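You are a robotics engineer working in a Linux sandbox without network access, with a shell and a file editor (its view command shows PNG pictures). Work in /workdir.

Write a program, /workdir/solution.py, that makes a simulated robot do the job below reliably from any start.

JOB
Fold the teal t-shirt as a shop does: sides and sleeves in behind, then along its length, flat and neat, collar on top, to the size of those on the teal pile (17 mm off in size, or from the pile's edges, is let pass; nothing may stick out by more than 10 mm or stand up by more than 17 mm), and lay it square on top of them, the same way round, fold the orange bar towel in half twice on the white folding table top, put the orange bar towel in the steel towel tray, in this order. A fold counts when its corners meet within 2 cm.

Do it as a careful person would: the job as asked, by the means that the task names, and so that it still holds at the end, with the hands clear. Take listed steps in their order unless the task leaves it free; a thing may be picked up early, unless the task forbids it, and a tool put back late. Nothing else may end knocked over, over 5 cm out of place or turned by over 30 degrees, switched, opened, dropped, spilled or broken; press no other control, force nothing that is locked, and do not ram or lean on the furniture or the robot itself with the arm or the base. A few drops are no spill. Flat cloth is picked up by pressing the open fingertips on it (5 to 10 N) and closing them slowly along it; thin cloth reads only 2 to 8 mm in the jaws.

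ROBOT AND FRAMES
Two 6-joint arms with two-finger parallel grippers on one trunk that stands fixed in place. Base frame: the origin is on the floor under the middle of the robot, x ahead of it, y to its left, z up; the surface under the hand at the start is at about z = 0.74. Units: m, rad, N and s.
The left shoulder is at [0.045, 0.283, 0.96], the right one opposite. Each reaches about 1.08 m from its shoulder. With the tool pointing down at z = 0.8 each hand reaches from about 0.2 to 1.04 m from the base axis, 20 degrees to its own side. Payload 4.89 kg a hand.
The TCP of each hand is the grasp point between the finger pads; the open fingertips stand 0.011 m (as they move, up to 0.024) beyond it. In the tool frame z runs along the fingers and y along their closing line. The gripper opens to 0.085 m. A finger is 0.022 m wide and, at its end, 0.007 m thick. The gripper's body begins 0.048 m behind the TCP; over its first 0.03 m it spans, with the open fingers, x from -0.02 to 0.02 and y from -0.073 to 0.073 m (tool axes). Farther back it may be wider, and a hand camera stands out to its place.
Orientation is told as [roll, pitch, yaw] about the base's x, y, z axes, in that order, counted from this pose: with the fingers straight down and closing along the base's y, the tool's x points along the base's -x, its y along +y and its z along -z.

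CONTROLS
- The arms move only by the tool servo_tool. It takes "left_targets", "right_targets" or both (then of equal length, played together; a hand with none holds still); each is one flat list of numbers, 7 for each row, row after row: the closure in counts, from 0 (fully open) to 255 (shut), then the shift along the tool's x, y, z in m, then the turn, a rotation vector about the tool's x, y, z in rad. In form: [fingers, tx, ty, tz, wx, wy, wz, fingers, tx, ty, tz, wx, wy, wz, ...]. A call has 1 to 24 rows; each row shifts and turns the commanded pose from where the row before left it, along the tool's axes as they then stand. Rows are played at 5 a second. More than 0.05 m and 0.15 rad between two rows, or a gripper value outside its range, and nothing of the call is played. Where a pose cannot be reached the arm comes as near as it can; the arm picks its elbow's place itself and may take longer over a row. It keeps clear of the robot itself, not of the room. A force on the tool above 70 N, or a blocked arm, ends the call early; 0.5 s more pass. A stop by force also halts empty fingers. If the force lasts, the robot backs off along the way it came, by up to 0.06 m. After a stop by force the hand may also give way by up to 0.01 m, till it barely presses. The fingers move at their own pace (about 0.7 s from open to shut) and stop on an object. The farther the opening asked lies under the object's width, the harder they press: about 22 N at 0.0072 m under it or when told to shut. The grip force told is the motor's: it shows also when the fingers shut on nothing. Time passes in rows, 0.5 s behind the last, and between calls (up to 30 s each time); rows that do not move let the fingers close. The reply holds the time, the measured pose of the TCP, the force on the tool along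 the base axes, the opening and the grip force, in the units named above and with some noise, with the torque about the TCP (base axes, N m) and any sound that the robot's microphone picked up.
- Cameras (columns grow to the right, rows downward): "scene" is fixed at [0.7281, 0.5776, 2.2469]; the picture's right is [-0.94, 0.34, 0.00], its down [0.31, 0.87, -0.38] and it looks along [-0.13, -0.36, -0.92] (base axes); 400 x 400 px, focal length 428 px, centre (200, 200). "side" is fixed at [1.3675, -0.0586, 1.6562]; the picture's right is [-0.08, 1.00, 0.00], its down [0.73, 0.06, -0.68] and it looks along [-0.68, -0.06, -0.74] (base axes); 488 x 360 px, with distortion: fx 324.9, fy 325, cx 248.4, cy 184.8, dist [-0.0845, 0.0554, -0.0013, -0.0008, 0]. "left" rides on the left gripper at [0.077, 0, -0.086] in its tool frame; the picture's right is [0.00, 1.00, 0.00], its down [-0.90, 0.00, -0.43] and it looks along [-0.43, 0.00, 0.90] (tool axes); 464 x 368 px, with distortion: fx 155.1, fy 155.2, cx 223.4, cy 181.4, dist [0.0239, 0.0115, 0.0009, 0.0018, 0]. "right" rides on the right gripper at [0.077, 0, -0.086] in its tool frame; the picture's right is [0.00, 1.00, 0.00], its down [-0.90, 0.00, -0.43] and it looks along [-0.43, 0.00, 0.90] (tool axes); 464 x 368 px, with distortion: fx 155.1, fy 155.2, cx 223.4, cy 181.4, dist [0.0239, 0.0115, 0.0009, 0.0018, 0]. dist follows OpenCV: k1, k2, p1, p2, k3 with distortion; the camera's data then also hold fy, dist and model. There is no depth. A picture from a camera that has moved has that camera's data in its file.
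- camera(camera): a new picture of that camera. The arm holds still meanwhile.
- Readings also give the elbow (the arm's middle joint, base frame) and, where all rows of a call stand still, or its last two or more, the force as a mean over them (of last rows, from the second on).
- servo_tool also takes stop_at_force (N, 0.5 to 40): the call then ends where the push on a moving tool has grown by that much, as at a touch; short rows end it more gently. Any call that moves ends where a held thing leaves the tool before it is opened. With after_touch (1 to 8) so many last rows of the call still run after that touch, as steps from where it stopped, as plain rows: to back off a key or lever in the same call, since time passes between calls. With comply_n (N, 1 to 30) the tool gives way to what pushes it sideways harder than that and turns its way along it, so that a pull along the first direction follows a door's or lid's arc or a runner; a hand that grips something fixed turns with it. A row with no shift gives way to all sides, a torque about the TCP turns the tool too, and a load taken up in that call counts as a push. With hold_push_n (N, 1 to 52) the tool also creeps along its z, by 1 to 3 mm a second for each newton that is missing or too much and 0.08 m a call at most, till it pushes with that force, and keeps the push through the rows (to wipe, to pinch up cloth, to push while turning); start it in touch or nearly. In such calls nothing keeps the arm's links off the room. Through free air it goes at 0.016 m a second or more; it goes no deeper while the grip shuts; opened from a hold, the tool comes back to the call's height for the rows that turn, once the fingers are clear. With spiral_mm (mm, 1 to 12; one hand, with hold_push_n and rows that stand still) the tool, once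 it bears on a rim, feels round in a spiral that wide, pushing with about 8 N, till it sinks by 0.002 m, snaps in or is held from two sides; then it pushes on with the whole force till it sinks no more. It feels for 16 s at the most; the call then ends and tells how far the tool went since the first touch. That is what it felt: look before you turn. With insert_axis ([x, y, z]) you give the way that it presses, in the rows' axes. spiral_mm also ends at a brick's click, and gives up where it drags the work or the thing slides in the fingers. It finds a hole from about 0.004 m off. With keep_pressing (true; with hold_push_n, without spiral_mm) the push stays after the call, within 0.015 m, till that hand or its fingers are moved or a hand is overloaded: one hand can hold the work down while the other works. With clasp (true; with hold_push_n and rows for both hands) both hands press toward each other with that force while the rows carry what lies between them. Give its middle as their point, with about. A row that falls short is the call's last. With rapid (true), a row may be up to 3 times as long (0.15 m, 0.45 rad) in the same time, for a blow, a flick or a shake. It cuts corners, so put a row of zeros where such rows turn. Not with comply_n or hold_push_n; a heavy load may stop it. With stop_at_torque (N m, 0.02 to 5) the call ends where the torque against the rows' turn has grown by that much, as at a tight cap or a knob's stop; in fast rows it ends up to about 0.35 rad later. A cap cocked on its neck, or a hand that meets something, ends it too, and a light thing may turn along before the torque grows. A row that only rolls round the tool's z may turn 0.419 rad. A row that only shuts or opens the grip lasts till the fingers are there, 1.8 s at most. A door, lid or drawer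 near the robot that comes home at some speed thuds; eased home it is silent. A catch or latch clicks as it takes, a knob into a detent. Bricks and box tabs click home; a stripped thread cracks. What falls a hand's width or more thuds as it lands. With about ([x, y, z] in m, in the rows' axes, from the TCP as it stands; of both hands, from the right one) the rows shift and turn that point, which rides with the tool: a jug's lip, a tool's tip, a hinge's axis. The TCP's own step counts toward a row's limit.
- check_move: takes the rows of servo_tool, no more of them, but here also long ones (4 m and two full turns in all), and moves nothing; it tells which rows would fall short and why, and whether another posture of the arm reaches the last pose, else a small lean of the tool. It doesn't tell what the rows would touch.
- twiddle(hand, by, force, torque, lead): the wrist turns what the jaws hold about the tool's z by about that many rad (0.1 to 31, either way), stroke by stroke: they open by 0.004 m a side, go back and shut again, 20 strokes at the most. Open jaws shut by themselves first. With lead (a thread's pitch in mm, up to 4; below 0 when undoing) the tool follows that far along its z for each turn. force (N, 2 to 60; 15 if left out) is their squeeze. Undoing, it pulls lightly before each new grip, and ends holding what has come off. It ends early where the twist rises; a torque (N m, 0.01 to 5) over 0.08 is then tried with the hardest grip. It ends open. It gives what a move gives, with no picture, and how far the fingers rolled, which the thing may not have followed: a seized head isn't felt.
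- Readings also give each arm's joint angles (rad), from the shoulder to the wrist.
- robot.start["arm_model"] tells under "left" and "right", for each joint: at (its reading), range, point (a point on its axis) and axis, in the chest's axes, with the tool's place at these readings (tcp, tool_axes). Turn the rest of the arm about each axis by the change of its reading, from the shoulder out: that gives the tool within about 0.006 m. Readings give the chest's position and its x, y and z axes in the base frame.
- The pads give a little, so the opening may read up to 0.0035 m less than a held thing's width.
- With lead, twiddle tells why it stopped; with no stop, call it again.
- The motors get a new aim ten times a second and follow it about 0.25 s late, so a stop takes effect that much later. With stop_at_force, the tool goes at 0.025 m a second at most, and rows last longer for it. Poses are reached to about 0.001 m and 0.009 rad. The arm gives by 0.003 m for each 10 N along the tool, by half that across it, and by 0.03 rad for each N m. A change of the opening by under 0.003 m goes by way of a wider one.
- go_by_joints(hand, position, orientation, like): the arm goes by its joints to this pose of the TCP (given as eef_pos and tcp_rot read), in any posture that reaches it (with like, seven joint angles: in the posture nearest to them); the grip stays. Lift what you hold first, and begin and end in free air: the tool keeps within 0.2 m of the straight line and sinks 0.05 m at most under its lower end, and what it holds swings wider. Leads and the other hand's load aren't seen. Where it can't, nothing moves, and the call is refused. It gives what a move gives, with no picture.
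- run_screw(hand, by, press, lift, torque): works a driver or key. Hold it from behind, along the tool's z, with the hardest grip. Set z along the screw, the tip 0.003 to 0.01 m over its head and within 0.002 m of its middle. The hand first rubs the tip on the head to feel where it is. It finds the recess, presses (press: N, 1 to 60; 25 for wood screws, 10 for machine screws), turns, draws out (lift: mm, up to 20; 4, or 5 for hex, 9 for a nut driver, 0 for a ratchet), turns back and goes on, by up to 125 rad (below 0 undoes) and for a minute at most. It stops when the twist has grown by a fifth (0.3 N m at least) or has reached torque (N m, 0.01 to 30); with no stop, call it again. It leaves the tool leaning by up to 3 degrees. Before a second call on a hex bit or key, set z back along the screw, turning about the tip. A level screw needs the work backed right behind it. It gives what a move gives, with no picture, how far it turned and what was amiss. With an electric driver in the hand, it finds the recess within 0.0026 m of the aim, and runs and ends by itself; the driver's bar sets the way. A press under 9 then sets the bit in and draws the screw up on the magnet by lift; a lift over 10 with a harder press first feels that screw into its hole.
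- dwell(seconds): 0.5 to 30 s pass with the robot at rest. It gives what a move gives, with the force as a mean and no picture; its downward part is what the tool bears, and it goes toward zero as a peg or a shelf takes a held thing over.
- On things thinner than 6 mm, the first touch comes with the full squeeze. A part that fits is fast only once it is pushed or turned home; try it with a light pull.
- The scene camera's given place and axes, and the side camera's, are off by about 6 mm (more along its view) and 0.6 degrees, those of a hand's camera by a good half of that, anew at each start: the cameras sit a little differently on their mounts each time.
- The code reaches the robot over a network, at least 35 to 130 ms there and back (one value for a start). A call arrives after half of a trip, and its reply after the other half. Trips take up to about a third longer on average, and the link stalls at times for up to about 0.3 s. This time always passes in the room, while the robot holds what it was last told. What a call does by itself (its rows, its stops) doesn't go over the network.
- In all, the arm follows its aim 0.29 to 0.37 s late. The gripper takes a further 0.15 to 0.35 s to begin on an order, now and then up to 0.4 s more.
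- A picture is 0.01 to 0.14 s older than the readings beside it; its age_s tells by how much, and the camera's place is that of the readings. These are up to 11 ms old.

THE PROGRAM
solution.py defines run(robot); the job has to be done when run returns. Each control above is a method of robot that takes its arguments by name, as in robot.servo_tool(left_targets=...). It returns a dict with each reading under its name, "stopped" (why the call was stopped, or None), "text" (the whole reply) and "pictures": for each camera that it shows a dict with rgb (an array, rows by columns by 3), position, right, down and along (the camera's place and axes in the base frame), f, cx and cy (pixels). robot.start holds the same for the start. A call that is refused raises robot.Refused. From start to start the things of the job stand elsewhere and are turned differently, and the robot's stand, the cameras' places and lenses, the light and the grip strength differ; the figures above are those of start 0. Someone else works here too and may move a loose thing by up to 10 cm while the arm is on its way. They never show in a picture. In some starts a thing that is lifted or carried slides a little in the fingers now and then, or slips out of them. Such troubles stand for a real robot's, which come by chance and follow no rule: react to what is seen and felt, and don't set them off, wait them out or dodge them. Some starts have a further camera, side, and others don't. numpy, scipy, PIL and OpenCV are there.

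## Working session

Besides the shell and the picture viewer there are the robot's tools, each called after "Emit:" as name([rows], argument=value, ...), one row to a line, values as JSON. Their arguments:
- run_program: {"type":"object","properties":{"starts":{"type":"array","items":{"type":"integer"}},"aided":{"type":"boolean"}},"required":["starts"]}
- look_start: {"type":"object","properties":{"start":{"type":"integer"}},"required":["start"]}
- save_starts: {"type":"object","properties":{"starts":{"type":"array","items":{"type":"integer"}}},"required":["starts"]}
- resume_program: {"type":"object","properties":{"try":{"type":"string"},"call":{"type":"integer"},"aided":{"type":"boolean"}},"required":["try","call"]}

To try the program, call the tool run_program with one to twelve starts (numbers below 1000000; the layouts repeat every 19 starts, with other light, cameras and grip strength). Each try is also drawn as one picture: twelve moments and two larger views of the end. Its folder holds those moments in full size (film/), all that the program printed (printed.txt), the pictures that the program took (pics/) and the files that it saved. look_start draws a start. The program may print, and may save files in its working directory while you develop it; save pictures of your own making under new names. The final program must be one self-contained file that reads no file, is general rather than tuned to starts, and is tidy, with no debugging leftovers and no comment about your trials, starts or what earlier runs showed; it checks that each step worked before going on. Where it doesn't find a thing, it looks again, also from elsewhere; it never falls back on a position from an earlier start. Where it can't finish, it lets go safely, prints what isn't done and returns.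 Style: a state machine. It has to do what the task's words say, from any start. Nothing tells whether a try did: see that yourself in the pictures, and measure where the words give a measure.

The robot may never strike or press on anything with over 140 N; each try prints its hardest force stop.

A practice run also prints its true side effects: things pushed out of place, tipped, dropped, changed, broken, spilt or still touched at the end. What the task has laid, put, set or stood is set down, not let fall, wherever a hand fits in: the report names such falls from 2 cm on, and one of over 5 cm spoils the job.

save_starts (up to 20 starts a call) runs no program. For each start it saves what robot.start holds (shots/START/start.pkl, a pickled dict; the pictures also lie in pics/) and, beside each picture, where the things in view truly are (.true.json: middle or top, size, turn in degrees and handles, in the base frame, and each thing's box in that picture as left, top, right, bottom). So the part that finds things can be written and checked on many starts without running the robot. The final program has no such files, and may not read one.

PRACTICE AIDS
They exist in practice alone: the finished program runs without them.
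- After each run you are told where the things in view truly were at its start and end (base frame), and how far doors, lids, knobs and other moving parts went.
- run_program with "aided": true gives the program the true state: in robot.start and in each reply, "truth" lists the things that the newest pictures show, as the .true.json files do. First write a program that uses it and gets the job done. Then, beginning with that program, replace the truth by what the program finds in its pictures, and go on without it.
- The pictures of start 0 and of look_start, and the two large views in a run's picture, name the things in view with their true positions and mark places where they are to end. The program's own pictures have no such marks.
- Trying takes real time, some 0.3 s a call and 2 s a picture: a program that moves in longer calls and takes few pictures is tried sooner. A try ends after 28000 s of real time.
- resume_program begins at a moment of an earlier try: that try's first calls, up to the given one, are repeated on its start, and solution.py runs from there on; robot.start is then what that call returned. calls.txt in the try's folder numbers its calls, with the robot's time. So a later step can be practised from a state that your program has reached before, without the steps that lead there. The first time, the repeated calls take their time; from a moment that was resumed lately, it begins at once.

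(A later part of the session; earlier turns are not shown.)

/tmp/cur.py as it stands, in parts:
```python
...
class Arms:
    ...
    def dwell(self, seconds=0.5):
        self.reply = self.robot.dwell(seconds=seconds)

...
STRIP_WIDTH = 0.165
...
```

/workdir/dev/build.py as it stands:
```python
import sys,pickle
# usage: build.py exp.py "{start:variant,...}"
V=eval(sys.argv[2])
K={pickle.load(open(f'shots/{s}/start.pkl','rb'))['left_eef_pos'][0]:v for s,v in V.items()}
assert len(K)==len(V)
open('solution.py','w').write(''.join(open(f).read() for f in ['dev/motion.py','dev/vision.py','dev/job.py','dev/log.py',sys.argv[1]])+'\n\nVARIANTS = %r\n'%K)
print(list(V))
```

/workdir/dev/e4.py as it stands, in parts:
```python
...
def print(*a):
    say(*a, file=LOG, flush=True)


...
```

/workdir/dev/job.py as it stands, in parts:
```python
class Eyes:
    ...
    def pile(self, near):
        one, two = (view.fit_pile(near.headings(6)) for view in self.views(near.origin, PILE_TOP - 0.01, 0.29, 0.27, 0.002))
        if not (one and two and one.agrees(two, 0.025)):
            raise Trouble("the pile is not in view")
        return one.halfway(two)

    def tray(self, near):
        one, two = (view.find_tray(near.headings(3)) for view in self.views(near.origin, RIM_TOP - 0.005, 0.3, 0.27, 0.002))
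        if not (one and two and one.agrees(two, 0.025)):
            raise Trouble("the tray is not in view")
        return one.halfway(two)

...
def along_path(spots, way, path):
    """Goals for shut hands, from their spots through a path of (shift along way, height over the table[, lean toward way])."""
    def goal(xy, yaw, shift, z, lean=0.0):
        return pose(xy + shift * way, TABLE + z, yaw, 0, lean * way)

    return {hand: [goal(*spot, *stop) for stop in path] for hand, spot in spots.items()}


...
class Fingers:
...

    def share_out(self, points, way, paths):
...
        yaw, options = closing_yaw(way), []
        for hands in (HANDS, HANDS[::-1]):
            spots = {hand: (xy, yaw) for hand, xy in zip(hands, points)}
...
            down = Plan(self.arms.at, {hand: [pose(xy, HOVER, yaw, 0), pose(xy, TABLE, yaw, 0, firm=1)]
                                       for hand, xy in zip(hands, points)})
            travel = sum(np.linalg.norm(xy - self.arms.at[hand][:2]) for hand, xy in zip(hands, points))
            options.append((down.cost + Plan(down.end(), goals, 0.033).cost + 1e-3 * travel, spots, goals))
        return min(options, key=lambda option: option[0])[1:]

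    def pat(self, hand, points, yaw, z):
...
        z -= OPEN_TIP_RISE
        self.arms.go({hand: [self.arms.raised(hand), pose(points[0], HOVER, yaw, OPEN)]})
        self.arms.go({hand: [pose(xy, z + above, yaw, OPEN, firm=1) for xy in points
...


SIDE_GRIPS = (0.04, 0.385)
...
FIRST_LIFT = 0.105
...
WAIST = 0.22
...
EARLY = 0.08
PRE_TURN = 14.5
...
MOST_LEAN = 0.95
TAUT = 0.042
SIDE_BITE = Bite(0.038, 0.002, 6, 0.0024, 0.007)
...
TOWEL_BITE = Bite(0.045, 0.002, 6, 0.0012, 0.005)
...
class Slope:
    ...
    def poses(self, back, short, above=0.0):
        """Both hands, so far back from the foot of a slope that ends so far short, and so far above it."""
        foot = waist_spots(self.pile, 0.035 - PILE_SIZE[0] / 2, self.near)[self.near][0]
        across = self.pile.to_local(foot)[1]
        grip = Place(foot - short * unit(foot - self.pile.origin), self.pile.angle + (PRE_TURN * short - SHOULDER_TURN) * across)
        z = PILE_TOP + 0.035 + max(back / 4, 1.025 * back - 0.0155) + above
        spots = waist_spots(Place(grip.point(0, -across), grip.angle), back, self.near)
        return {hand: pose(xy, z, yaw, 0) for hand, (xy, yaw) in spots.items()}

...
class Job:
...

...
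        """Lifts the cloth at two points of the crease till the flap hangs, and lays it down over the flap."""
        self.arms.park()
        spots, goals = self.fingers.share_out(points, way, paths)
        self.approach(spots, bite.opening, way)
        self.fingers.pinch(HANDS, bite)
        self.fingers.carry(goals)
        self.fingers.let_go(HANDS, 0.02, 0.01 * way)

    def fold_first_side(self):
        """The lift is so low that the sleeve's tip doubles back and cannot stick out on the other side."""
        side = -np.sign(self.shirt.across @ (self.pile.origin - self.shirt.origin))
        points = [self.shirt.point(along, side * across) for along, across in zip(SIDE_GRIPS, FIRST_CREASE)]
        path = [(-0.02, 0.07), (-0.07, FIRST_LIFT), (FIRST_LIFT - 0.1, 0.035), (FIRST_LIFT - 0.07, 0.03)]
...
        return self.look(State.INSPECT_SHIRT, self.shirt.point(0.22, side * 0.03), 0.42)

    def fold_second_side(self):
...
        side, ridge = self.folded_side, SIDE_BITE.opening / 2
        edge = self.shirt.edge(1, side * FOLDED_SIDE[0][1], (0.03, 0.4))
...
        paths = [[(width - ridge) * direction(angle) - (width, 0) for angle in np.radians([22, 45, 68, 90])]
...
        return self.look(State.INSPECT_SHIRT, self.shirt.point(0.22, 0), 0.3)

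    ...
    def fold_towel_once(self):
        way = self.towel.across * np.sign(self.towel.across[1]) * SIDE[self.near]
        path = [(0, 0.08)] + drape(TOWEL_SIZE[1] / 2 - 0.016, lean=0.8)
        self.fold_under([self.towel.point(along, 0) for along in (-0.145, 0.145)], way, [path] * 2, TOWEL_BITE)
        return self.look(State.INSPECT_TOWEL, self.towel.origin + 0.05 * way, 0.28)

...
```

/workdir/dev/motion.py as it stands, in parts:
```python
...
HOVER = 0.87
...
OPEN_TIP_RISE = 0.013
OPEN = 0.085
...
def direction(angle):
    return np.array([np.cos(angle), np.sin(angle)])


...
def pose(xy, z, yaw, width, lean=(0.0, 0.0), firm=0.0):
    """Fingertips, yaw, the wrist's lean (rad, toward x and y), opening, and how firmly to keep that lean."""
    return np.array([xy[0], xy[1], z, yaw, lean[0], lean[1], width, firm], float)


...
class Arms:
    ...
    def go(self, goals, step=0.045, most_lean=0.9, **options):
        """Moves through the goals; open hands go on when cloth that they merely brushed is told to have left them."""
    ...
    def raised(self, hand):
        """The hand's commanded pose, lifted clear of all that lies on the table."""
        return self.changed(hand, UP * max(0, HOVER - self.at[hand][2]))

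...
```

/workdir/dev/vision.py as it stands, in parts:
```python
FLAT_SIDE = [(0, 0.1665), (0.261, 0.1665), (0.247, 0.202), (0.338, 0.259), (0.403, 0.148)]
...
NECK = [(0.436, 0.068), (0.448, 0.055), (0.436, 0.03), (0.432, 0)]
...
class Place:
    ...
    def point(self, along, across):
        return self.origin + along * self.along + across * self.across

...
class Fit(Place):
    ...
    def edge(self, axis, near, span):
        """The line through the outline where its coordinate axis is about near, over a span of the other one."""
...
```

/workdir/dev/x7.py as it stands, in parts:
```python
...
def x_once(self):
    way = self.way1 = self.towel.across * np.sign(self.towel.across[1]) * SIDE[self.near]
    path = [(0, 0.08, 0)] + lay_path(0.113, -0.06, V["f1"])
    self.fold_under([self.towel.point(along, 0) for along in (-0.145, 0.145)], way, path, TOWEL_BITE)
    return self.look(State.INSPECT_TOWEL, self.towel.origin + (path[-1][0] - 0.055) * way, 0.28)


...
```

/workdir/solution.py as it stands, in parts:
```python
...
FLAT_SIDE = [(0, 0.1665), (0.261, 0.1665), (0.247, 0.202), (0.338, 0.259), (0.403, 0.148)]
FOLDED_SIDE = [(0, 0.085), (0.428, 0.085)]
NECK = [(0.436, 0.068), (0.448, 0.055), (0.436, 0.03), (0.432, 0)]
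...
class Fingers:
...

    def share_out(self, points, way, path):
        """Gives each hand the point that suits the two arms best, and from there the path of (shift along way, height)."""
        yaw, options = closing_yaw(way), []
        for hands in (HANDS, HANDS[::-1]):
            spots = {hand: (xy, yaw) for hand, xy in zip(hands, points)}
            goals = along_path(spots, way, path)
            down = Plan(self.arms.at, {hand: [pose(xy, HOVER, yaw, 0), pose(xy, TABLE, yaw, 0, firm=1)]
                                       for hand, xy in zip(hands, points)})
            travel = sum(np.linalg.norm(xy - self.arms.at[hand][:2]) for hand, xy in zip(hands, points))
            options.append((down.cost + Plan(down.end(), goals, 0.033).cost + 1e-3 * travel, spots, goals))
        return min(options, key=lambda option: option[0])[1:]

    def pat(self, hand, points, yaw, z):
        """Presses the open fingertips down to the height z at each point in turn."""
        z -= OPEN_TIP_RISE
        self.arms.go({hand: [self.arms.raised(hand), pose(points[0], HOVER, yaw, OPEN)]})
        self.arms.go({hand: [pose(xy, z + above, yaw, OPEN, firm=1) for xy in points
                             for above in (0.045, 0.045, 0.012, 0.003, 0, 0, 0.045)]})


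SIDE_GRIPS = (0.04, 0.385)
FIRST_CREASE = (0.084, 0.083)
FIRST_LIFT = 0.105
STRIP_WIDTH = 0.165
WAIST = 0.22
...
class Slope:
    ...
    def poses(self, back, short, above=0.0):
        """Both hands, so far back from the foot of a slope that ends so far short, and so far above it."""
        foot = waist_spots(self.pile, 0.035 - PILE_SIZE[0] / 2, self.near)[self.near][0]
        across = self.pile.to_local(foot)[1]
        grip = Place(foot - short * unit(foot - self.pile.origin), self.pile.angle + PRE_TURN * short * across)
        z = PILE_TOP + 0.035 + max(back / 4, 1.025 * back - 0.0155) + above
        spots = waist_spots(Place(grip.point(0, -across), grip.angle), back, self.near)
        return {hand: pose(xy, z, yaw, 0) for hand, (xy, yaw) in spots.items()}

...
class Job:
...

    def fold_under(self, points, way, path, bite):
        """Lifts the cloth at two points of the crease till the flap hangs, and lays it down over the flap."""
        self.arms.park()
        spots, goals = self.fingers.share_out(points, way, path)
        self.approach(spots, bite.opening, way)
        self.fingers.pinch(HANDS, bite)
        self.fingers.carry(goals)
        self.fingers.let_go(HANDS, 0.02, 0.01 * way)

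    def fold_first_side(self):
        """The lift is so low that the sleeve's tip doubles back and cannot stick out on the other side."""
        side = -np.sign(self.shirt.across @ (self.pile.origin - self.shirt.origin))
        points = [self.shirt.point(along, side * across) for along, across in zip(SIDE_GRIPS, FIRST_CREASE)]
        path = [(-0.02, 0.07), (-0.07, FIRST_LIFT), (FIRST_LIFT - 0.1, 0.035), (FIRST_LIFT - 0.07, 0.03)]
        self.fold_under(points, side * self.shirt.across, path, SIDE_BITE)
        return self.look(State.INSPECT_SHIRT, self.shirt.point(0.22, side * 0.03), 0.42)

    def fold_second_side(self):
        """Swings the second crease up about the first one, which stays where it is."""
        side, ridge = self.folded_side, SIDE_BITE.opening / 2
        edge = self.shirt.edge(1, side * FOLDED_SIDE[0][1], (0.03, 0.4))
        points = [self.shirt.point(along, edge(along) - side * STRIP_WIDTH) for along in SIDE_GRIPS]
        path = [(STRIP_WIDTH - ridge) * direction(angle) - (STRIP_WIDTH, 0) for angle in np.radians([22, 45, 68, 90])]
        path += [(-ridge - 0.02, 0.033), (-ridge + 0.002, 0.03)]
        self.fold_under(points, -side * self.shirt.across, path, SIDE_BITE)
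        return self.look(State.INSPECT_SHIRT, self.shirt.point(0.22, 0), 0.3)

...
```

View /workdir/dev/o.png

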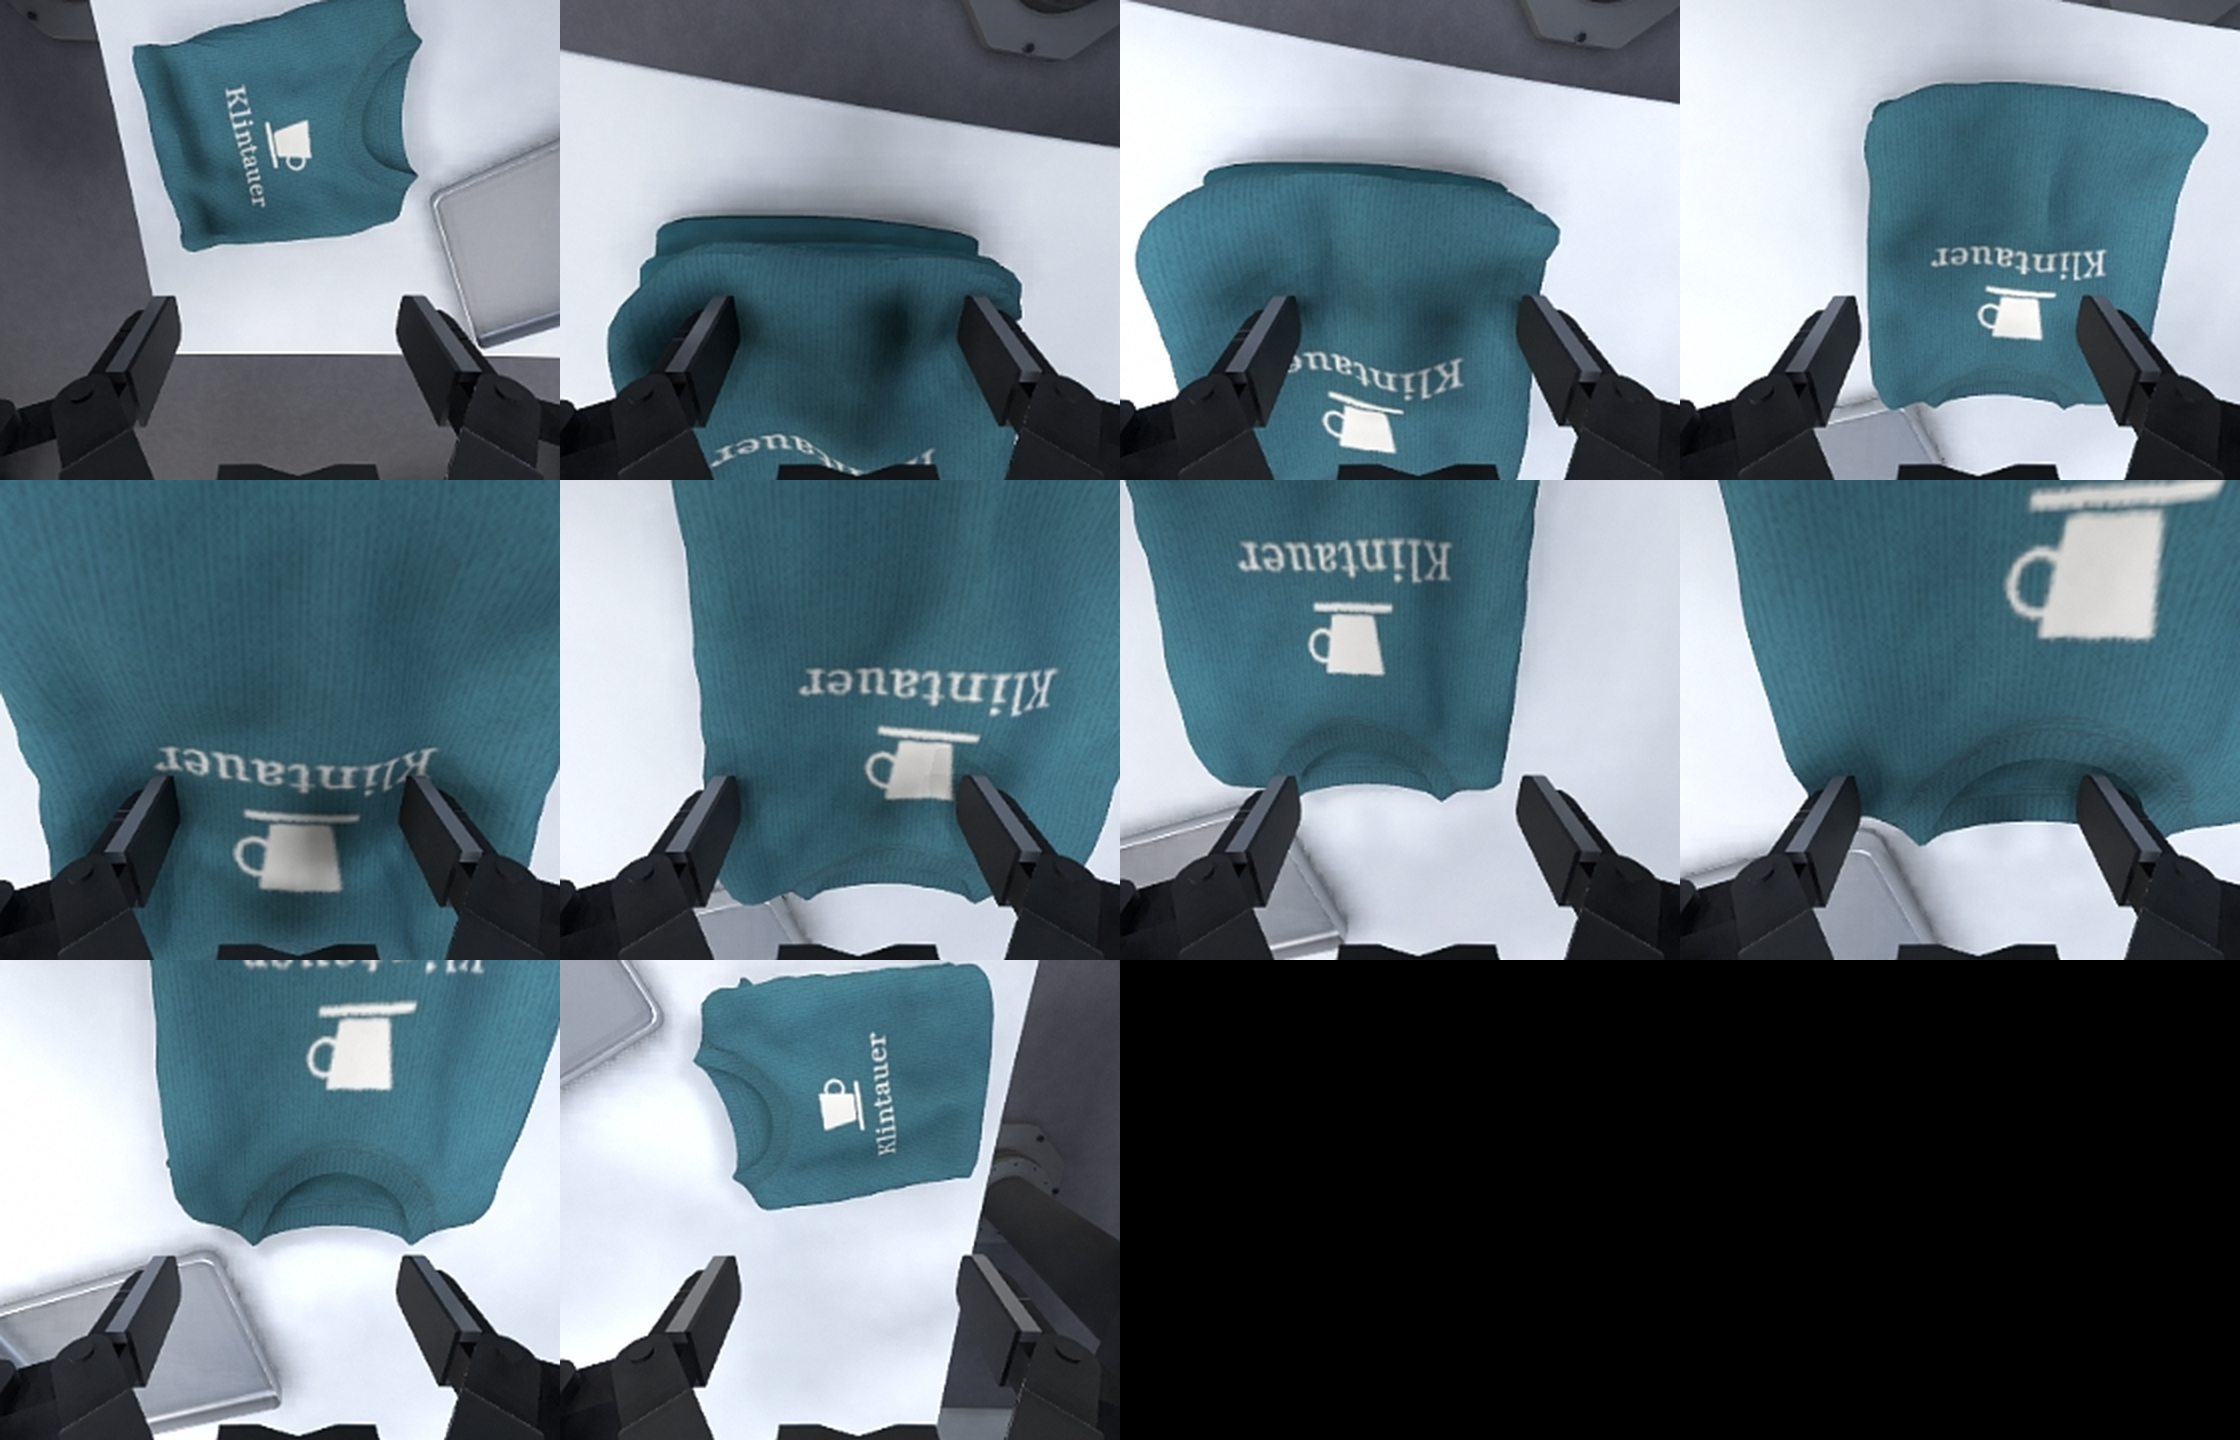

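```bash
cd /workdir; python - <<'EOF'
import re
p='dev/job.py'; s=open(p).read()
def rep(a,b):
    global s
    assert s.count(a)==1,(a,s.count(a)); s=s.replace(a,b)
rep('''        """Presses the open fingertips down to the height z at each point in turn."""
        z -= OPEN_TIP_RISE
        self.arms.go({hand: [self.arms.raised(hand), pose(points[0], HOVER, yaw, OPEN)]})
        self.arms.go({hand: [pose(xy, z + above, yaw, OPEN, firm=1) for xy in points
                             for above in (0.045, 0.045, 0.012, 0.003, 0, 0, 0.045)]})
''','''        """Presses the open fingertips down to the height z at each point in turn; between them they rise clear of any ridge."""
        z -= OPEN_TIP_RISE
        self.arms.go({hand: [self.arms.raised(hand), pose(points[0], HOVER, yaw, OPEN)]})
        self.arms.go({hand: [pose(xy, z + above, yaw, OPEN, firm=1) for xy in points
                             for above in (0.08, 0.08, 0.04, 0.012, 0.003, 0, 0, 0.035, 0.08, 0.08)]})
''')
rep('''    def share_out(self, points, way, path):
        """Gives each hand the point that suits the two arms best, and from there the path of (shift along way, height)."""
''','''    def share_out(self, points, way, paths):
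        """Gives each hand the point that suits the two arms best, and from there that point's path."""
''')
rep('''            goals = along_path(spots, way, path)
            down''','''            goals = {hand: along_path(spots, way, path)[hand] for hand, path in zip(hands, paths)}
            down''')
rep('FIRST_CREASE = (0.084, 0.083)','FIRST_CREASE = (0.08, 0.084)')
rep('STRIP_WIDTH = 0.165','STRIP_WIDTHS = (0.157, 0.165)')
rep('PRE_TURN = 14.5\n','PRE_TURN = 14.5\nSHOULDER_TURN = 0.45\n')
rep('self.pile.angle + PRE_TURN * short * across)','self.pile.angle + (PRE_TURN * short - SHOULDER_TURN) * across)')
rep('''    def fold_under(self, points, way, path, bite):''','''    def fold_under(self, points, way, paths, bite):''')
rep('self.fingers.share_out(points, way, path)','self.fingers.share_out(points, way, paths)')
rep('self.fold_under(points, side * self.shirt.across, path, SIDE_BITE)','self.fold_under(points, side * self.shirt.across, [path] * 2, SIDE_BITE)')
rep('''        """Swings the second crease up about the first one, which stays where it is."""''','''        """Swings the second crease up about the first one; the hem end comes out narrower, so that it hides under the chest."""''')
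rep('''        points = [self.shirt.point(along, edge(along) - side * STRIP_WIDTH) for along in SIDE_GRIPS]
        path = [(STRIP_WIDTH - ridge) * direction(angle) - (STRIP_WIDTH, 0) for angle in np.radians([22, 45, 68, 90])]
        path += [(-ridge - 0.02, 0.033), (-ridge + 0.002, 0.03)]
        self.fold_under(points, -side * self.shirt.across, path, SIDE_BITE)
''','''        points = [self.shirt.point(along, edge(along) - side * width) for along, width in zip(SIDE_GRIPS, STRIP_WIDTHS)]
        paths = [[(width - ridge) * direction(angle) - (width, 0) for angle in np.radians([22, 45, 68, 90])]
                 + [(-ridge - 0.02, 0.033), (-ridge + 0.002, 0.03)] for width in STRIP_WIDTHS]
        self.fold_under(points, -side * self.shirt.across, paths, SIDE_BITE)
''')
rep('for along in (-0.145, 0.145)], way, path, TOWEL_BITE)','for along in (-0.145, 0.145)], way, [path] * 2, TOWEL_BITE)')
open(p,'w').write(s)
p='dev/vision.py'; s=open(p).read()
rep('FOLDED_SIDE = [(0, 0.085), (0.428, 0.085)]','FOLDED_SIDE = [(0, 0.082), (0.428, 0.085)]')
open(p,'w').write(s)
EOF
grep -n "STRIP_WIDTH\|FOLDED_SIDE" dev/*.py | grep -v "job_v\|vision_" | cut -c1-160; cat dev/dryall.sh; awk 'length>135' dev/motion.py dev/vision.py dev/job.py
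```

```text
dev/dry.py:5:P=G['Place']; ss=G['shirt_shape']; bs=G['box_shape']; F,D=G['FLAT_SIDE'],G['FOLDED_SIDE']
dev/dry4.py:5:P=G['Place']; ss=G['shirt_shape']; bs=G['box_shape']; F,D=G['FLAT_SIDE'],G['FOLDED_SIDE']
dev/e3.py:95:    shape = shirt_shape(*([FOLDED_SIDE, FLAT_SIDE][::int(sg)]))
dev/e3.py:102:    fit = Fit(survey(A, ph, fit.point(0.22, 0), "teal", 0.75, 0.3), shirt_shape(FOLDED_SIDE, FOLDED_SIDE), fit.angle)
dev/e4.py:119:    shape = shirt_shape(*([FOLDED_SIDE, FLAT_SIDE][::int(sg)]))
dev/job.py:219:STRIP_WIDTHS = (0.157, 0.165)
dev/job.py:376:                  (State.FOLD_SECOND_SIDE, 1, shirt_shape(FOLDED_SIDE, FLAT_SIDE)),
dev/job.py:377:                  (State.FOLD_SECOND_SIDE, -1, shirt_shape(FLAT_SIDE, FOLDED_SIDE)),
dev/job.py:378:                  (State.LIFT_STRIP, 0, shirt_shape(FOLDED_SIDE, FOLDED_SIDE)), (State.LIFT_PACKET, 0, 1.04 * PILE_SHAPE)]
dev/job.py:412:        edge = self.shirt.edge(1, side * FOLDED_SIDE[0][1], (0.03, 0.4))
dev/job.py:413:        points = [self.shirt.point(along, edge(along) - side * width) for along, width in zip(SIDE_GRIPS, STRIP_WIDTHS)]
dev/job.py:415:                 + [(-ridge - 0.02, 0.033), (-ridge + 0.002, 0.03)] for width in STRIP_WIDTHS]
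dev/t4.py:11:    F,D=G['FLAT_SIDE'],G['FOLDED_SIDE']; ss=G['shirt_shape']; bs=G['box_shape']
dev/t5.py:8:f=best_fit(b.points[::3],shirt_shape(FOLDED_SIDE,FLAT_SIDE),np.arange(4)*np.pi/2); print(f.origin,np.degrees(f.angle),f.error,f.worst,f.edge(1,0.094
dev/t5.py:11:f=best_fit(b.points[::3],shirt_shape(FOLDED_SIDE,FOLDED_SIDE),np.arange(4)*np.pi/2); print(f.origin,np.degrees(f.angle),f.error,f.worst,f.edge(1,0.
dev/vision.py:4:FOLDED_SIDE = [(0, 0.082), (0.428, 0.085)]
dev/x2.py:40:        edge = self.shirt.edge(1, side * FOLDED_SIDE[0][1], (0.03, 0.4))
dev/x2.py:41:        points = [self.shirt.point(along, edge(along) - side * width) for along, width in zip(SIDE_GRIPS, STRIP_WIDTH)]
dev/x2.py:47:                     + [(-ridge - 0.02, 0.033), (-ridge + 0.002, 0.03)] for width in STRIP_WIDTH]
#!/bin/bash
# dry-runs solution.py for two lists of starts in parallel
for k in 0 1; do (d=/tmp/dry$k; mkdir -p $d; cd $d; ln -sfn /workdir/dev dev; ln -sfn /workdir/shots shots; cp /workdir/solution.py .; OMP_NUM_THREADS=1 OPENBLAS_NUM_THREADS=1 python dev/dry.py "($1)[$k::2]" > out.txt 2>&1) & done; wait; cat /tmp/dry0/out.txt /tmp/dry1/out.txt
```

```bash
cd /workdir; grep -n "^STRIP_WIDTH\|^FIRST_CREASE\|^SIDE_GRIPS" dev/job_v*.py; for r in runs/01[0-6]_start*; do echo $r $(grep -h "^STRIP_WIDTH\|^FIRST_CREASE" $r/solution.py | tr '\n' ' ') $(head -1 $r/log.txt | cut -c1-150); done | awk '{k=substr($1,6,3); if (k!=last || $0 ~ /STRIP_WIDTH.:|FIRST_CREASE.:/) print; last=k}'
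```

```text
dev/job_v1.py:170:SIDE_GRIPS = (0.04, 0.385)
dev/job_v1.py:171:FIRST_CREASE = (0.092, 0.088)
dev/job_v1.py:172:STRIP_WIDTH = (0.185, 0.176)
dev/job_v2.py:200:SIDE_GRIPS = (0.04, 0.385)
dev/job_v2.py:201:FIRST_CREASE = (0.084, 0.083)
dev/job_v2.py:203:STRIP_WIDTH = 0.165
dev/job_v3.py:203:SIDE_GRIPS = (0.04, 0.385)
dev/job_v3.py:204:FIRST_CREASE = (0.084, 0.083)
dev/job_v3.py:206:STRIP_WIDTH = 0.165
dev/job_v4.py:216:SIDE_GRIPS = (0.04, 0.385)
dev/job_v4.py:217:FIRST_CREASE = (0.084, 0.083)
dev/job_v4.py:219:STRIP_WIDTH = 0.165
runs/010_start0 FIRST_CREASE = (0.092, 0.088) STRIP_WIDTH = (0.185, 0.176) {'iron': 1, 'z': 0.787, 'pats': ['end', 'ridge', 'sides', 'middle'], 'hoverpics': 1, 'overpics': 1, 'TOWEL_RIDGE': 0.02}
runs/011_start0 FIRST_CREASE = (0.092, 0.088) STRIP_WIDTH = (0.185, 0.176) {'FIRST_CREASE': (0.086, 0.088), 'STRIP_WIDTH': (0.168, 0.176), 'WAIST_GRIP': 0.038}
runs/011_start1 FIRST_CREASE = (0.092, 0.088) STRIP_WIDTH = (0.185, 0.176) {'FIRST_CREASE': (0.086, 0.087), 'STRIP_WIDTH': (0.168, 0.172), 'WAIST_GRIP': 0.055, 'h1': 0.095, 'h2': 0.095}
runs/011_start10 FIRST_CREASE = (0.092, 0.088) STRIP_WIDTH = (0.185, 0.176) {'FIRST_CREASE': (0.086, 0.087), 'STRIP_WIDTH': (0.168, 0.172), 'WAIST_GRIP': 0.055, 'h1': 0.115, 'h2': 0.115}
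runs/011_start14 FIRST_CREASE = (0.092, 0.088) STRIP_WIDTH = (0.185, 0.176) {'FIRST_CREASE': (0.086, 0.094), 'STRIP_WIDTH': (0.168, 0.186), 'WAIST_GRIP': 0.038}
runs/011_start16 FIRST_CREASE = (0.092, 0.088) STRIP_WIDTH = (0.185, 0.176) {'FIRST_CREASE': (0.086, 0.087), 'STRIP_WIDTH': (0.168, 0.172), 'WAIST_GRIP': 0.038, 'h1': 0.115, 'h2': 0.115}
runs/011_start17 FIRST_CREASE = (0.092, 0.088) STRIP_WIDTH = (0.185, 0.176) {'FIRST_CREASE': (0.086, 0.087), 'STRIP_WIDTH': (0.168, 0.172), 'WAIST_GRIP': 0.038, 'h1': 0.095, 'h2': 0.095}
runs/011_start2 FIRST_CREASE = (0.092, 0.088) STRIP_WIDTH = (0.185, 0.176) {'FIRST_CREASE': (0.086, 0.087), 'STRIP_WIDTH': (0.168, 0.172), 'WAIST_GRIP': 0.055, 'h1': 0.115, 'h2': 0.115}
runs/011_start3 FIRST_CREASE = (0.092, 0.088) STRIP_WIDTH = (0.185, 0.176) {'FIRST_CREASE': (0.086, 0.087), 'STRIP_WIDTH': (0.168, 0.172), 'WAIST_GRIP': 0.038, 'h1': 0.115, 'h2': 0.115}
runs/011_start4 FIRST_CREASE = (0.092, 0.088) STRIP_WIDTH = (0.185, 0.176) {'FIRST_CREASE': (0.086, 0.087), 'STRIP_WIDTH': (0.168, 0.172), 'WAIST_GRIP': 0.038, 'h1': 0.095, 'h2': 0.095}
runs/011_start5 FIRST_CREASE = (0.092, 0.088) STRIP_WIDTH = (0.185, 0.176) {'FIRST_CREASE': (0.086, 0.088), 'STRIP_WIDTH': (0.168, 0.176), 'WAIST_GRIP': 0.038}
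runs/011_start6 FIRST_CREASE = (0.092, 0.088) STRIP_WIDTH = (0.185, 0.176) {'FIRST_CREASE': (0.086, 0.087), 'STRIP_WIDTH': (0.168, 0.172), 'WAIST_GRIP': 0.055, 'h1': 0.095, 'h2': 0.095}
runs/011_start7 FIRST_CREASE = (0.092, 0.088) STRIP_WIDTH = (0.185, 0.176) {'FIRST_CREASE': (0.086, 0.094), 'STRIP_WIDTH': (0.168, 0.186), 'WAIST_GRIP': 0.055}
runs/012_start16 FIRST_CREASE = (0.092, 0.088) STRIP_WIDTH = (0.185, 0.176) {'WAIST_GRIPS': (0.035, 0.06), 'EARLY': 0.13, 'nopat': 1}
runs/014_start19 FIRST_CREASE = (0.084, 0.083) STRIP_WIDTH = 0.165 {'PEEL': 0.0}
runs/015_start13 FIRST_CREASE = (0.084, 0.083) STRIP_WIDTH = 0.165 {'m': [('narrow', 0.04, 0.029), ('narrow', 0.036, 0.025), ('narrow', 0.044, 0.033)]}
runs/016_start11 FIRST_CREASE = (0.084, 0.083) STRIP_WIDTH = 0.165 {'SECOND_END': 0.009}
```

```bash
cd /workdir; cat dev/motion.py dev/vision.py dev/job.py > /tmp/cur.py; python dev/build.py dev/x3.py "{}"; time bash dev/dryall.sh "list(range(19))" | cut -c1-200
```

```text
[]
Done.
START 0 calls 110 sim 324 cpu 8
Done.
START 2 calls 111 sim 330 cpu 8
Done.
START 4 calls 107 sim 321 cpu 8
Done.
START 6 calls 110 sim 325 cpu 8
Done.
START 8 calls 113 sim 334 cpu 8
Done.
START 10 calls 107 sim 320 cpu 8
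Done.
START 12 calls 107 sim 321 cpu 8
Done.
START 14 calls 112 sim 334 cpu 8
Done.
START 16 calls 110 sim 326 cpu 8
Done.
START 18 calls 111 sim 322 cpu 7
Done.
START 1 calls 108 sim 323 cpu 8
Done.
START 3 calls 112 sim 334 cpu 8
Done.
START 5 calls 108 sim 324 cpu 8
Done.
START 7 calls 107 sim 320 cpu 8
Done.
START 9 calls 110 sim 324 cpu 7
Done.
START 11 calls 107 sim 325 cpu 8
Done.
START 13 calls 110 sim 326 cpu 8
Done.
START 15 calls 112 sim 335 cpu 7
Done.
START 17 calls 108 sim 330 cpu 7
real	1m18.565s
user	2m19.927s
sys	0m8.514s
```

```bash
cd /workdir; head -c 600 dev/motion.py | head -5; cat dev/motion.py dev/vision.py dev/job.py > solution.py; python - <<'EOF'
import ast,re,collections
src=open('solution.py').read(); t=ast.parse(src)
names=[n.name for n in ast.walk(t) if isinstance(n,(ast.FunctionDef,ast.ClassDef))]
for n in t.body:
    if isinstance(n,ast.Assign):
        names+=[x.id for tg in n.targets for x in ast.walk(tg) if isinstance(x,ast.Name)]
    if isinstance(n,(ast.Import,ast.ImportFrom)): names+=[a.asname or a.name for a in n.names]
print([n for n in set(names) if len(re.findall(r'\b'+n+r'\b',src,re.I))<2])
print(len(src.splitlines()),max(map(len,src.splitlines())), re.findall(r'open\(|truth|#.*',src))
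EOF
grep -n "dwell" solution.py; sed -n '/^class Job/,/def work/p' solution.py
```

```text
from collections import Counter
from contextlib import suppress
from enum import Enum, auto
from typing import NamedTuple

[]
1087 134 []
271:    def dwell(self, seconds=0.5):
272:        self.reply = self.robot.dwell(seconds=seconds)
class Job:
    """The state machine: each state is the method of its name, and returns the next state."""

    def __init__(self, robot):
        self.arms, self.refused = Arms(robot), robot.Refused
        self.eyes, self.fingers = Eyes(self.arms), Fingers(self.arms)
        self.pile = self.tray = self.shirt = self.stack = self.towel = self.near = self.far = None
        self.look_at = self.look_height = self.towel_at = None
        self.folded_side, self.crease = 0, np.array([-1.0, 0.0])
        self.shirt_laid = self.patted = self.towel_laid = False
        self.undone = {"shirt": "the shirt is not folded and on the pile", "folds": "the towel is not folded twice",
                       "tray": "the towel is not in the tray"}
        self.towel_begun = False

    def work(self):
```

```bash
cd /workdir; python - <<'EOF'
def rep(p,a,b):
    s=open(p).read(); assert s.count(a)==1,a; open(p,'w').write(s.replace(a,b))
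rep('dev/motion.py','''    def dwell(self, seconds=0.5):
        self.reply = self.robot.dwell(seconds=seconds)

''','')
rep('dev/motion.py','from collections import Counter\n','''"""Folds the t-shirt onto its pile, then folds the towel twice and lays it in the tray.

All cloth is folded the same way: it is pinched on the crease, lifted till the flap hangs, and laid down over the flap.
"""
from collections import Counter
''')
rep('dev/job.py','''        self.shirt_laid = self.patted = self.towel_laid = False
''','''        self.shirt_laid = self.patted = self.towel_begun = self.towel_laid = False
''')
rep('dev/job.py','''        self.towel_begun = False
''','')
rep('dev/job.py','PRE_TURN = 14.5\nSHOULDER_TURN = 0.45\n','PRE_TURN = 14.5\nSHOULDER_TURN = 0.45\n')
EOF
python dev/build.py dev/x3.py "{}"; bash dev/dryall.sh "[0,1,13,7]"; cat dev/motion.py dev/vision.py dev/job.py > solution.py; cp solution.py dev/final_a.py; cp solution.py /tmp/cur.py; python -c "import solution"
```

```text
[]
Done.
START 0 calls 110 sim 324 cpu 8
Done.
START 13 calls 110 sim 326 cpu 8
Done.
START 1 calls 108 sim 323 cpu 8
Done.
START 7 calls 107 sim 320 cpu 8
```

Emit:
run_program(starts=[1014,1015,1011,1008,1010,1007,1020,1023,1012,1017,1018,1019], aided=false)

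```text
start 1014: the program ran to its end; ended at 404 s after 158 calls; force stops 0; side effects: none; picture: runs/023_start1014/film.png
truly, at the start (base frame, m): teal t-shirt middle [0.661, -0.05, 0.742]; orange bar towel middle [0.634, 0.403, 0.741]; white folding table top top [0.73, -0.05, 0.74], turned -90.0 degrees; towel tray top [0.846, -0.523, 0.744], turned 116.0 degrees; folded teal t-shirt middle [0.549, -0.399, 0.771], turned -81.0 degrees; folded teal t-shirt middle [0.551, -0.402, 0.75], turned -84.0 degrees
truly, at the end (base frame, m): teal t-shirt middle [0.535, -0.396, 0.792]; orange bar towel middle [0.842, -0.523, 0.747]; white folding table top top [0.73, -0.05, 0.74], turned -90.0 degrees; towel tray top [0.846, -0.523, 0.744], turned 116.0 degrees; folded teal t-shirt middle [0.549, -0.399, 0.771], turned -81.0 degrees; folded teal t-shirt middle [0.551, -0.402, 0.75], turned -84.0 degrees
Done.

start 1015: the program ran to its end; ended at 483 s after 198 calls; force stops 0; side effects: none; picture: runs/023_start1015/film.png
truly, at the start (base frame, m): teal t-shirt middle [0.639, -0.001, 0.742]; orange bar towel middle [0.68, -0.456, 0.741]; white folding table top top [0.57, 0.0, 0.74], turned 90.0 degrees; towel tray top [0.427, 0.453, 0.744], turned -144.0 degrees; folded teal t-shirt middle [0.738, 0.383, 0.771], turned 106.0 degrees; folded teal t-shirt middle [0.736, 0.386, 0.75], turned 103.0 degrees
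truly, at the end (base frame, m): teal t-shirt middle [0.744, 0.388, 0.793]; orange bar towel middle [0.419, 0.442, 0.748]; white folding table top top [0.57, 0.0, 0.74], turned 90.0 degrees; towel tray top [0.427, 0.453, 0.744], turned -144.0 degrees; steel towel tray middle [0.427, 0.453, 0.75], turned -144.0 degrees; folded teal t-shirt middle [0.738, 0.383, 0.771], turned 106.0 degrees; folded teal t-shirt middle [0.736, 0.386, 0.75], turned 103.0 degrees
LIFT_TOWEL: the fingers get no good hold of the cloth
Not done: the towel's corners do not meet; the towel lies over the tray's rim

start 1011: the program ran to its end; ended at 401 s after 154 calls; force stops 0; side effects: none; picture: runs/023_start1011/film.png
truly, at the start (base frame, m): teal t-shirt middle [0.639, 0.1, 0.742]; orange bar towel middle [0.689, -0.357, 0.741]; white folding table top top [0.57, 0.1, 0.74], turned 90.0 degrees; towel tray top [0.428, 0.576, 0.744], turned 92.0 degrees; folded teal t-shirt middle [0.697, 0.438, 0.771], turned 79.0 degrees; folded teal t-shirt middle [0.7, 0.449, 0.75], turned 76.0 degrees; steel towel tray middle [0.428, 0.576, 0.75], turned 92.0 degrees
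truly, at the end (base frame, m): teal t-shirt middle [0.712, 0.434, 0.793]; orange bar towel middle [0.426, 0.573, 0.748]; white folding table top top [0.57, 0.1, 0.74], turned 90.0 degrees; towel tray top [0.428, 0.576, 0.744], turned 92.0 degrees; steel towel tray middle [0.428, 0.576, 0.75], turned 92.0 degrees; folded teal t-shirt middle [0.697, 0.438, 0.771], turned 79.0 degrees; folded teal t-shirt middle [0.7, 0.449, 0.75], turned 76.0 degrees
Done.

start 1008: the program ran to its end; ended at 411 s after 161 calls; force stops 0; side effects: none; picture: runs/023_start1008/film.png
truly, at the start (base frame, m): teal t-shirt middle [0.661, -0.05, 0.742]; orange bar towel middle [0.619, 0.413, 0.741]; white folding table top top [0.73, -0.05, 0.74], turned -90.0 degrees; towel tray top [0.885, -0.49, 0.744], turned 56.0 degrees; folded teal t-shirt middle [0.581, -0.372, 0.771], turned -100.0 degrees; folded teal t-shirt middle [0.577, -0.384, 0.75], turned -103.0 degrees
truly, at the end (base frame, m): teal t-shirt middle [0.574, -0.374, 0.793]; orange bar towel middle [0.884, -0.485, 0.747]; white folding table top top [0.73, -0.05, 0.74], turned -90.0 degrees; towel tray top [0.885, -0.49, 0.744], turned 56.0 degrees; folded teal t-shirt middle [0.581, -0.372, 0.771], turned -100.0 degrees; folded teal t-shirt middle [0.577, -0.384, 0.75], turned -103.0 degrees
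Not done: the shirt lies 24 mm off the pile's size or edges

start 1010: the program ran to its end; ended at 408 s after 161 calls; force stops 0; side effects: none; picture: runs/023_start1010/film.png
truly, at the start (base frame, m): teal t-shirt middle [0.689, 0.0, 0.742]; orange bar towel middle [0.756, -0.452, 0.741]; white folding table top top [0.62, 0.0, 0.74], turned 90.0 degrees; towel tray top [0.515, 0.42, 0.744], turned 166.0 degrees; folded teal t-shirt middle [0.818, 0.381, 0.771], turned 91.0 degrees; steel towel tray middle [0.515, 0.42, 0.75], turned 166.0 degrees; folded teal t-shirt middle [0.819, 0.389, 0.75], turned 88.0 degrees
truly, at the end (base frame, m): teal t-shirt middle [0.834, 0.381, 0.793]; orange bar towel middle [0.516, 0.416, 0.748]; white folding table top top [0.62, 0.0, 0.74], turned 90.0 degrees; towel tray top [0.515, 0.42, 0.744], turned 166.0 degrees; steel towel tray middle [0.515, 0.42, 0.75], turned 166.0 degrees
Done.

start 1007: the program ran to its end; ended at 403 s after 159 calls; force stops 0; side effects: none; picture: runs/023_start1007/film.png
truly, at the start (base frame, m): teal t-shirt middle [0.689, 0.049, 0.742]; orange bar towel middle [0.773, -0.39, 0.741]; white folding table top top [0.62, 0.05, 0.74], turned 90.0 degrees; towel tray top [0.432, 0.435, 0.744], turned -90.0 degrees; folded teal t-shirt middle [0.741, 0.411, 0.771], turned 119.0 degrees; steel towel tray middle [0.432, 0.435, 0.75], turned -90.0 degrees; folded teal t-shirt middle [0.738, 0.423, 0.75], turned 116.0 degrees
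truly, at the end (base frame, m): teal t-shirt middle [0.753, 0.416, 0.793]; orange bar towel middle [0.428, 0.429, 0.748]; white folding table top top [0.62, 0.05, 0.74], turned 90.0 degrees; towel tray top [0.432, 0.435, 0.744], turned -90.0 degrees; steel towel tray middle [0.432, 0.435, 0.75], turned -90.0 degrees; folded teal t-shirt middle [0.741, 0.411, 0.771], turned 119.0 degrees; folded teal t-shirt middle [0.738, 0.423, 0.75], turned 116.0 degrees
Done.

start 1020: the program ran to its end; ended at 399 s after 159 calls; force stops 0; side effects: none; picture: runs/023_start1020/film.png
truly, at the start (base frame, m): teal t-shirt middle [0.689, 0.1, 0.742]; orange bar towel middle [0.77, -0.373, 0.741]; white folding table top top [0.62, 0.1, 0.74], turned 90.0 degrees; towel tray top [0.503, 0.538, 0.744], turned 88.0 degrees; steel towel tray middle [0.503, 0.538, 0.75], turned 88.0 degrees; folded teal t-shirt middle [0.76, 0.492, 0.771], turned 90.0 degrees; folded teal t-shirt middle [0.761, 0.502, 0.75], turned 87.0 degrees
truly, at the end (base frame, m): teal t-shirt middle [0.768, 0.487, 0.793]; orange bar towel middle [0.501, 0.531, 0.748]; white folding table top top [0.62, 0.1, 0.74], turned 90.0 degrees; towel tray top [0.503, 0.538, 0.744], turned 88.0 degrees; steel towel tray middle [0.503, 0.538, 0.75], turned 88.0 degrees; folded teal t-shirt middle [0.76, 0.492, 0.771], turned 90.0 degrees; folded teal t-shirt middle [0.761, 0.502, 0.75], turned 87.0 degrees
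Done.

start 1023: the program ran to its end; ended at 405 s after 163 calls; force stops 0; side effects: none; picture: runs/023_start1023/film.png
truly, at the start (base frame, m): teal t-shirt middle [0.689, 0.099, 0.742]; orange bar towel middle [0.759, -0.352, 0.741]; white folding table top top [0.62, 0.1, 0.74], turned 90.0 degrees; towel tray top [0.45, 0.551, 0.744], turned 95.0 degrees; folded teal t-shirt middle [0.78, 0.473, 0.771], turned 92.0 degrees; folded teal t-shirt middle [0.78, 0.481, 0.75], turned 90.0 degrees; steel towel tray middle [0.45, 0.551, 0.75], turned 95.0 degrees
truly, at the end (base frame, m): teal t-shirt middle [0.784, 0.47, 0.793]; orange bar towel middle [0.448, 0.55, 0.748]; white folding table top top [0.62, 0.1, 0.74], turned 90.0 degrees; towel tray top [0.45, 0.551, 0.744], turned 95.0 degrees; steel towel tray middle [0.45, 0.551, 0.75], turned 95.0 degrees; folded teal t-shirt middle [0.78, 0.473, 0.771], turned 92.0 degrees; folded teal t-shirt middle [0.78, 0.481, 0.75], turned 90.0 degrees
Done.

start 1012: the program ran to its end; ended at 425 s after 175 calls; force stops 0; side effects: none; picture: runs/023_start1012/film.png
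truly, at the start (base frame, m): teal t-shirt middle [0.661, -0.05, 0.742]; orange bar towel middle [0.595, 0.401, 0.741]; white folding table top top [0.73, -0.05, 0.74], turned -90.0 degrees; towel tray top [0.915, -0.502, 0.744], turned -8.0 degrees; folded teal t-shirt middle [0.569, -0.418, 0.771], turned -104.0 degrees; folded teal t-shirt middle [0.565, -0.428, 0.75], turned -106.0 degrees
truly, at the end (base frame, m): teal t-shirt middle [0.557, -0.416, 0.793]; orange bar towel middle [0.92, -0.49, 0.747]; white folding table top top [0.73, -0.05, 0.74], turned -90.0 degrees; towel tray top [0.915, -0.502, 0.744], turned -8.0 degrees; folded teal t-shirt middle [0.57, -0.418, 0.771], turned -104.0 degrees; folded teal t-shirt middle [0.565, -0.428, 0.75], turned -106.0 degrees
Done.

start 1017: the program ran to its end; ended at 397 s after 156 calls; force stops 0; side effects: none; picture: runs/023_start1017/film.png
truly, at the start (base frame, m): teal t-shirt middle [0.661, -0.05, 0.742]; orange bar towel middle [0.637, 0.411, 0.741]; white folding table top top [0.73, -0.05, 0.74], turned -90.0 degrees; towel tray top [0.906, -0.454, 0.744], turned 64.0 degrees; folded teal t-shirt middle [0.565, -0.38, 0.771], turned -75.0 degrees; folded teal t-shirt middle [0.567, -0.383, 0.75], turned -77.0 degrees; steel towel tray middle [0.906, -0.454, 0.75], turned 64.0 degrees
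truly, at the end (base frame, m): teal t-shirt middle [0.548, -0.383, 0.793]; orange bar towel middle [0.907, -0.45, 0.747]; white folding table top top [0.73, -0.05, 0.74], turned -90.0 degrees; towel tray top [0.906, -0.454, 0.744], turned 64.0 degrees; folded teal t-shirt middle [0.565, -0.38, 0.771], turned -75.0 degrees; folded teal t-shirt middle [0.567, -0.383, 0.75], turned -77.0 degrees
Done.

start 1018: the program ran to its end; ended at 420 s after 160 calls; force stops 0; side effects: none; picture: runs/023_start1018/film.png
truly, at the start (base frame, m): teal t-shirt middle [0.689, -0.05, 0.742]; orange bar towel middle [0.759, -0.492, 0.741]; white folding table top top [0.62, -0.05, 0.74], turned 90.0 degrees; towel tray top [0.499, 0.361, 0.744], turned -139.0 degrees; folded teal t-shirt middle [0.801, 0.272, 0.771], turned 87.0 degrees; folded teal t-shirt middle [0.803, 0.283, 0.75], turned 85.0 degrees; steel towel tray middle [0.499, 0.361, 0.75], turned -139.0 degrees
truly, at the end (base frame, m): teal t-shirt middle [0.821, 0.27, 0.793]; orange bar towel middle [0.499, 0.349, 0.748]; white folding table top top [0.62, -0.05, 0.74], turned 90.0 degrees; towel tray top [0.499, 0.361, 0.744], turned -139.0 degrees; steel towel tray middle [0.499, 0.361, 0.75], turned -139.0 degrees
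Done.

start 1019: the program ran to its end; ended at 391 s after 153 calls; force stops 0; side effects: none; picture: runs/023_start1019/film.png
truly, at the start (base frame, m): teal t-shirt middle [0.639, 0.049, 0.742]; orange bar towel middle [0.683, -0.429, 0.741]; white folding table top top [0.57, 0.05, 0.74], turned 90.0 degrees; towel tray top [0.419, 0.468, 0.744], turned 23.0 degrees; folded teal t-shirt middle [0.732, 0.397, 0.771], turned 88.0 degrees; folded teal t-shirt middle [0.733, 0.407, 0.75], turned 86.0 degrees
truly, at the end (base frame, m): teal t-shirt middle [0.748, 0.395, 0.793]; orange bar towel middle [0.419, 0.466, 0.748]; white folding table top top [0.57, 0.05, 0.74], turned 90.0 degrees; towel tray top [0.419, 0.468, 0.744], turned 23.0 degrees; steel towel tray middle [0.419, 0.468, 0.75], turned 23.0 degrees; folded teal t-shirt middle [0.732, 0.397, 0.771], turned 88.0 degrees; folded teal t-shirt middle [0.733, 0.407, 0.75], turned 86.0 degrees
Done.
```

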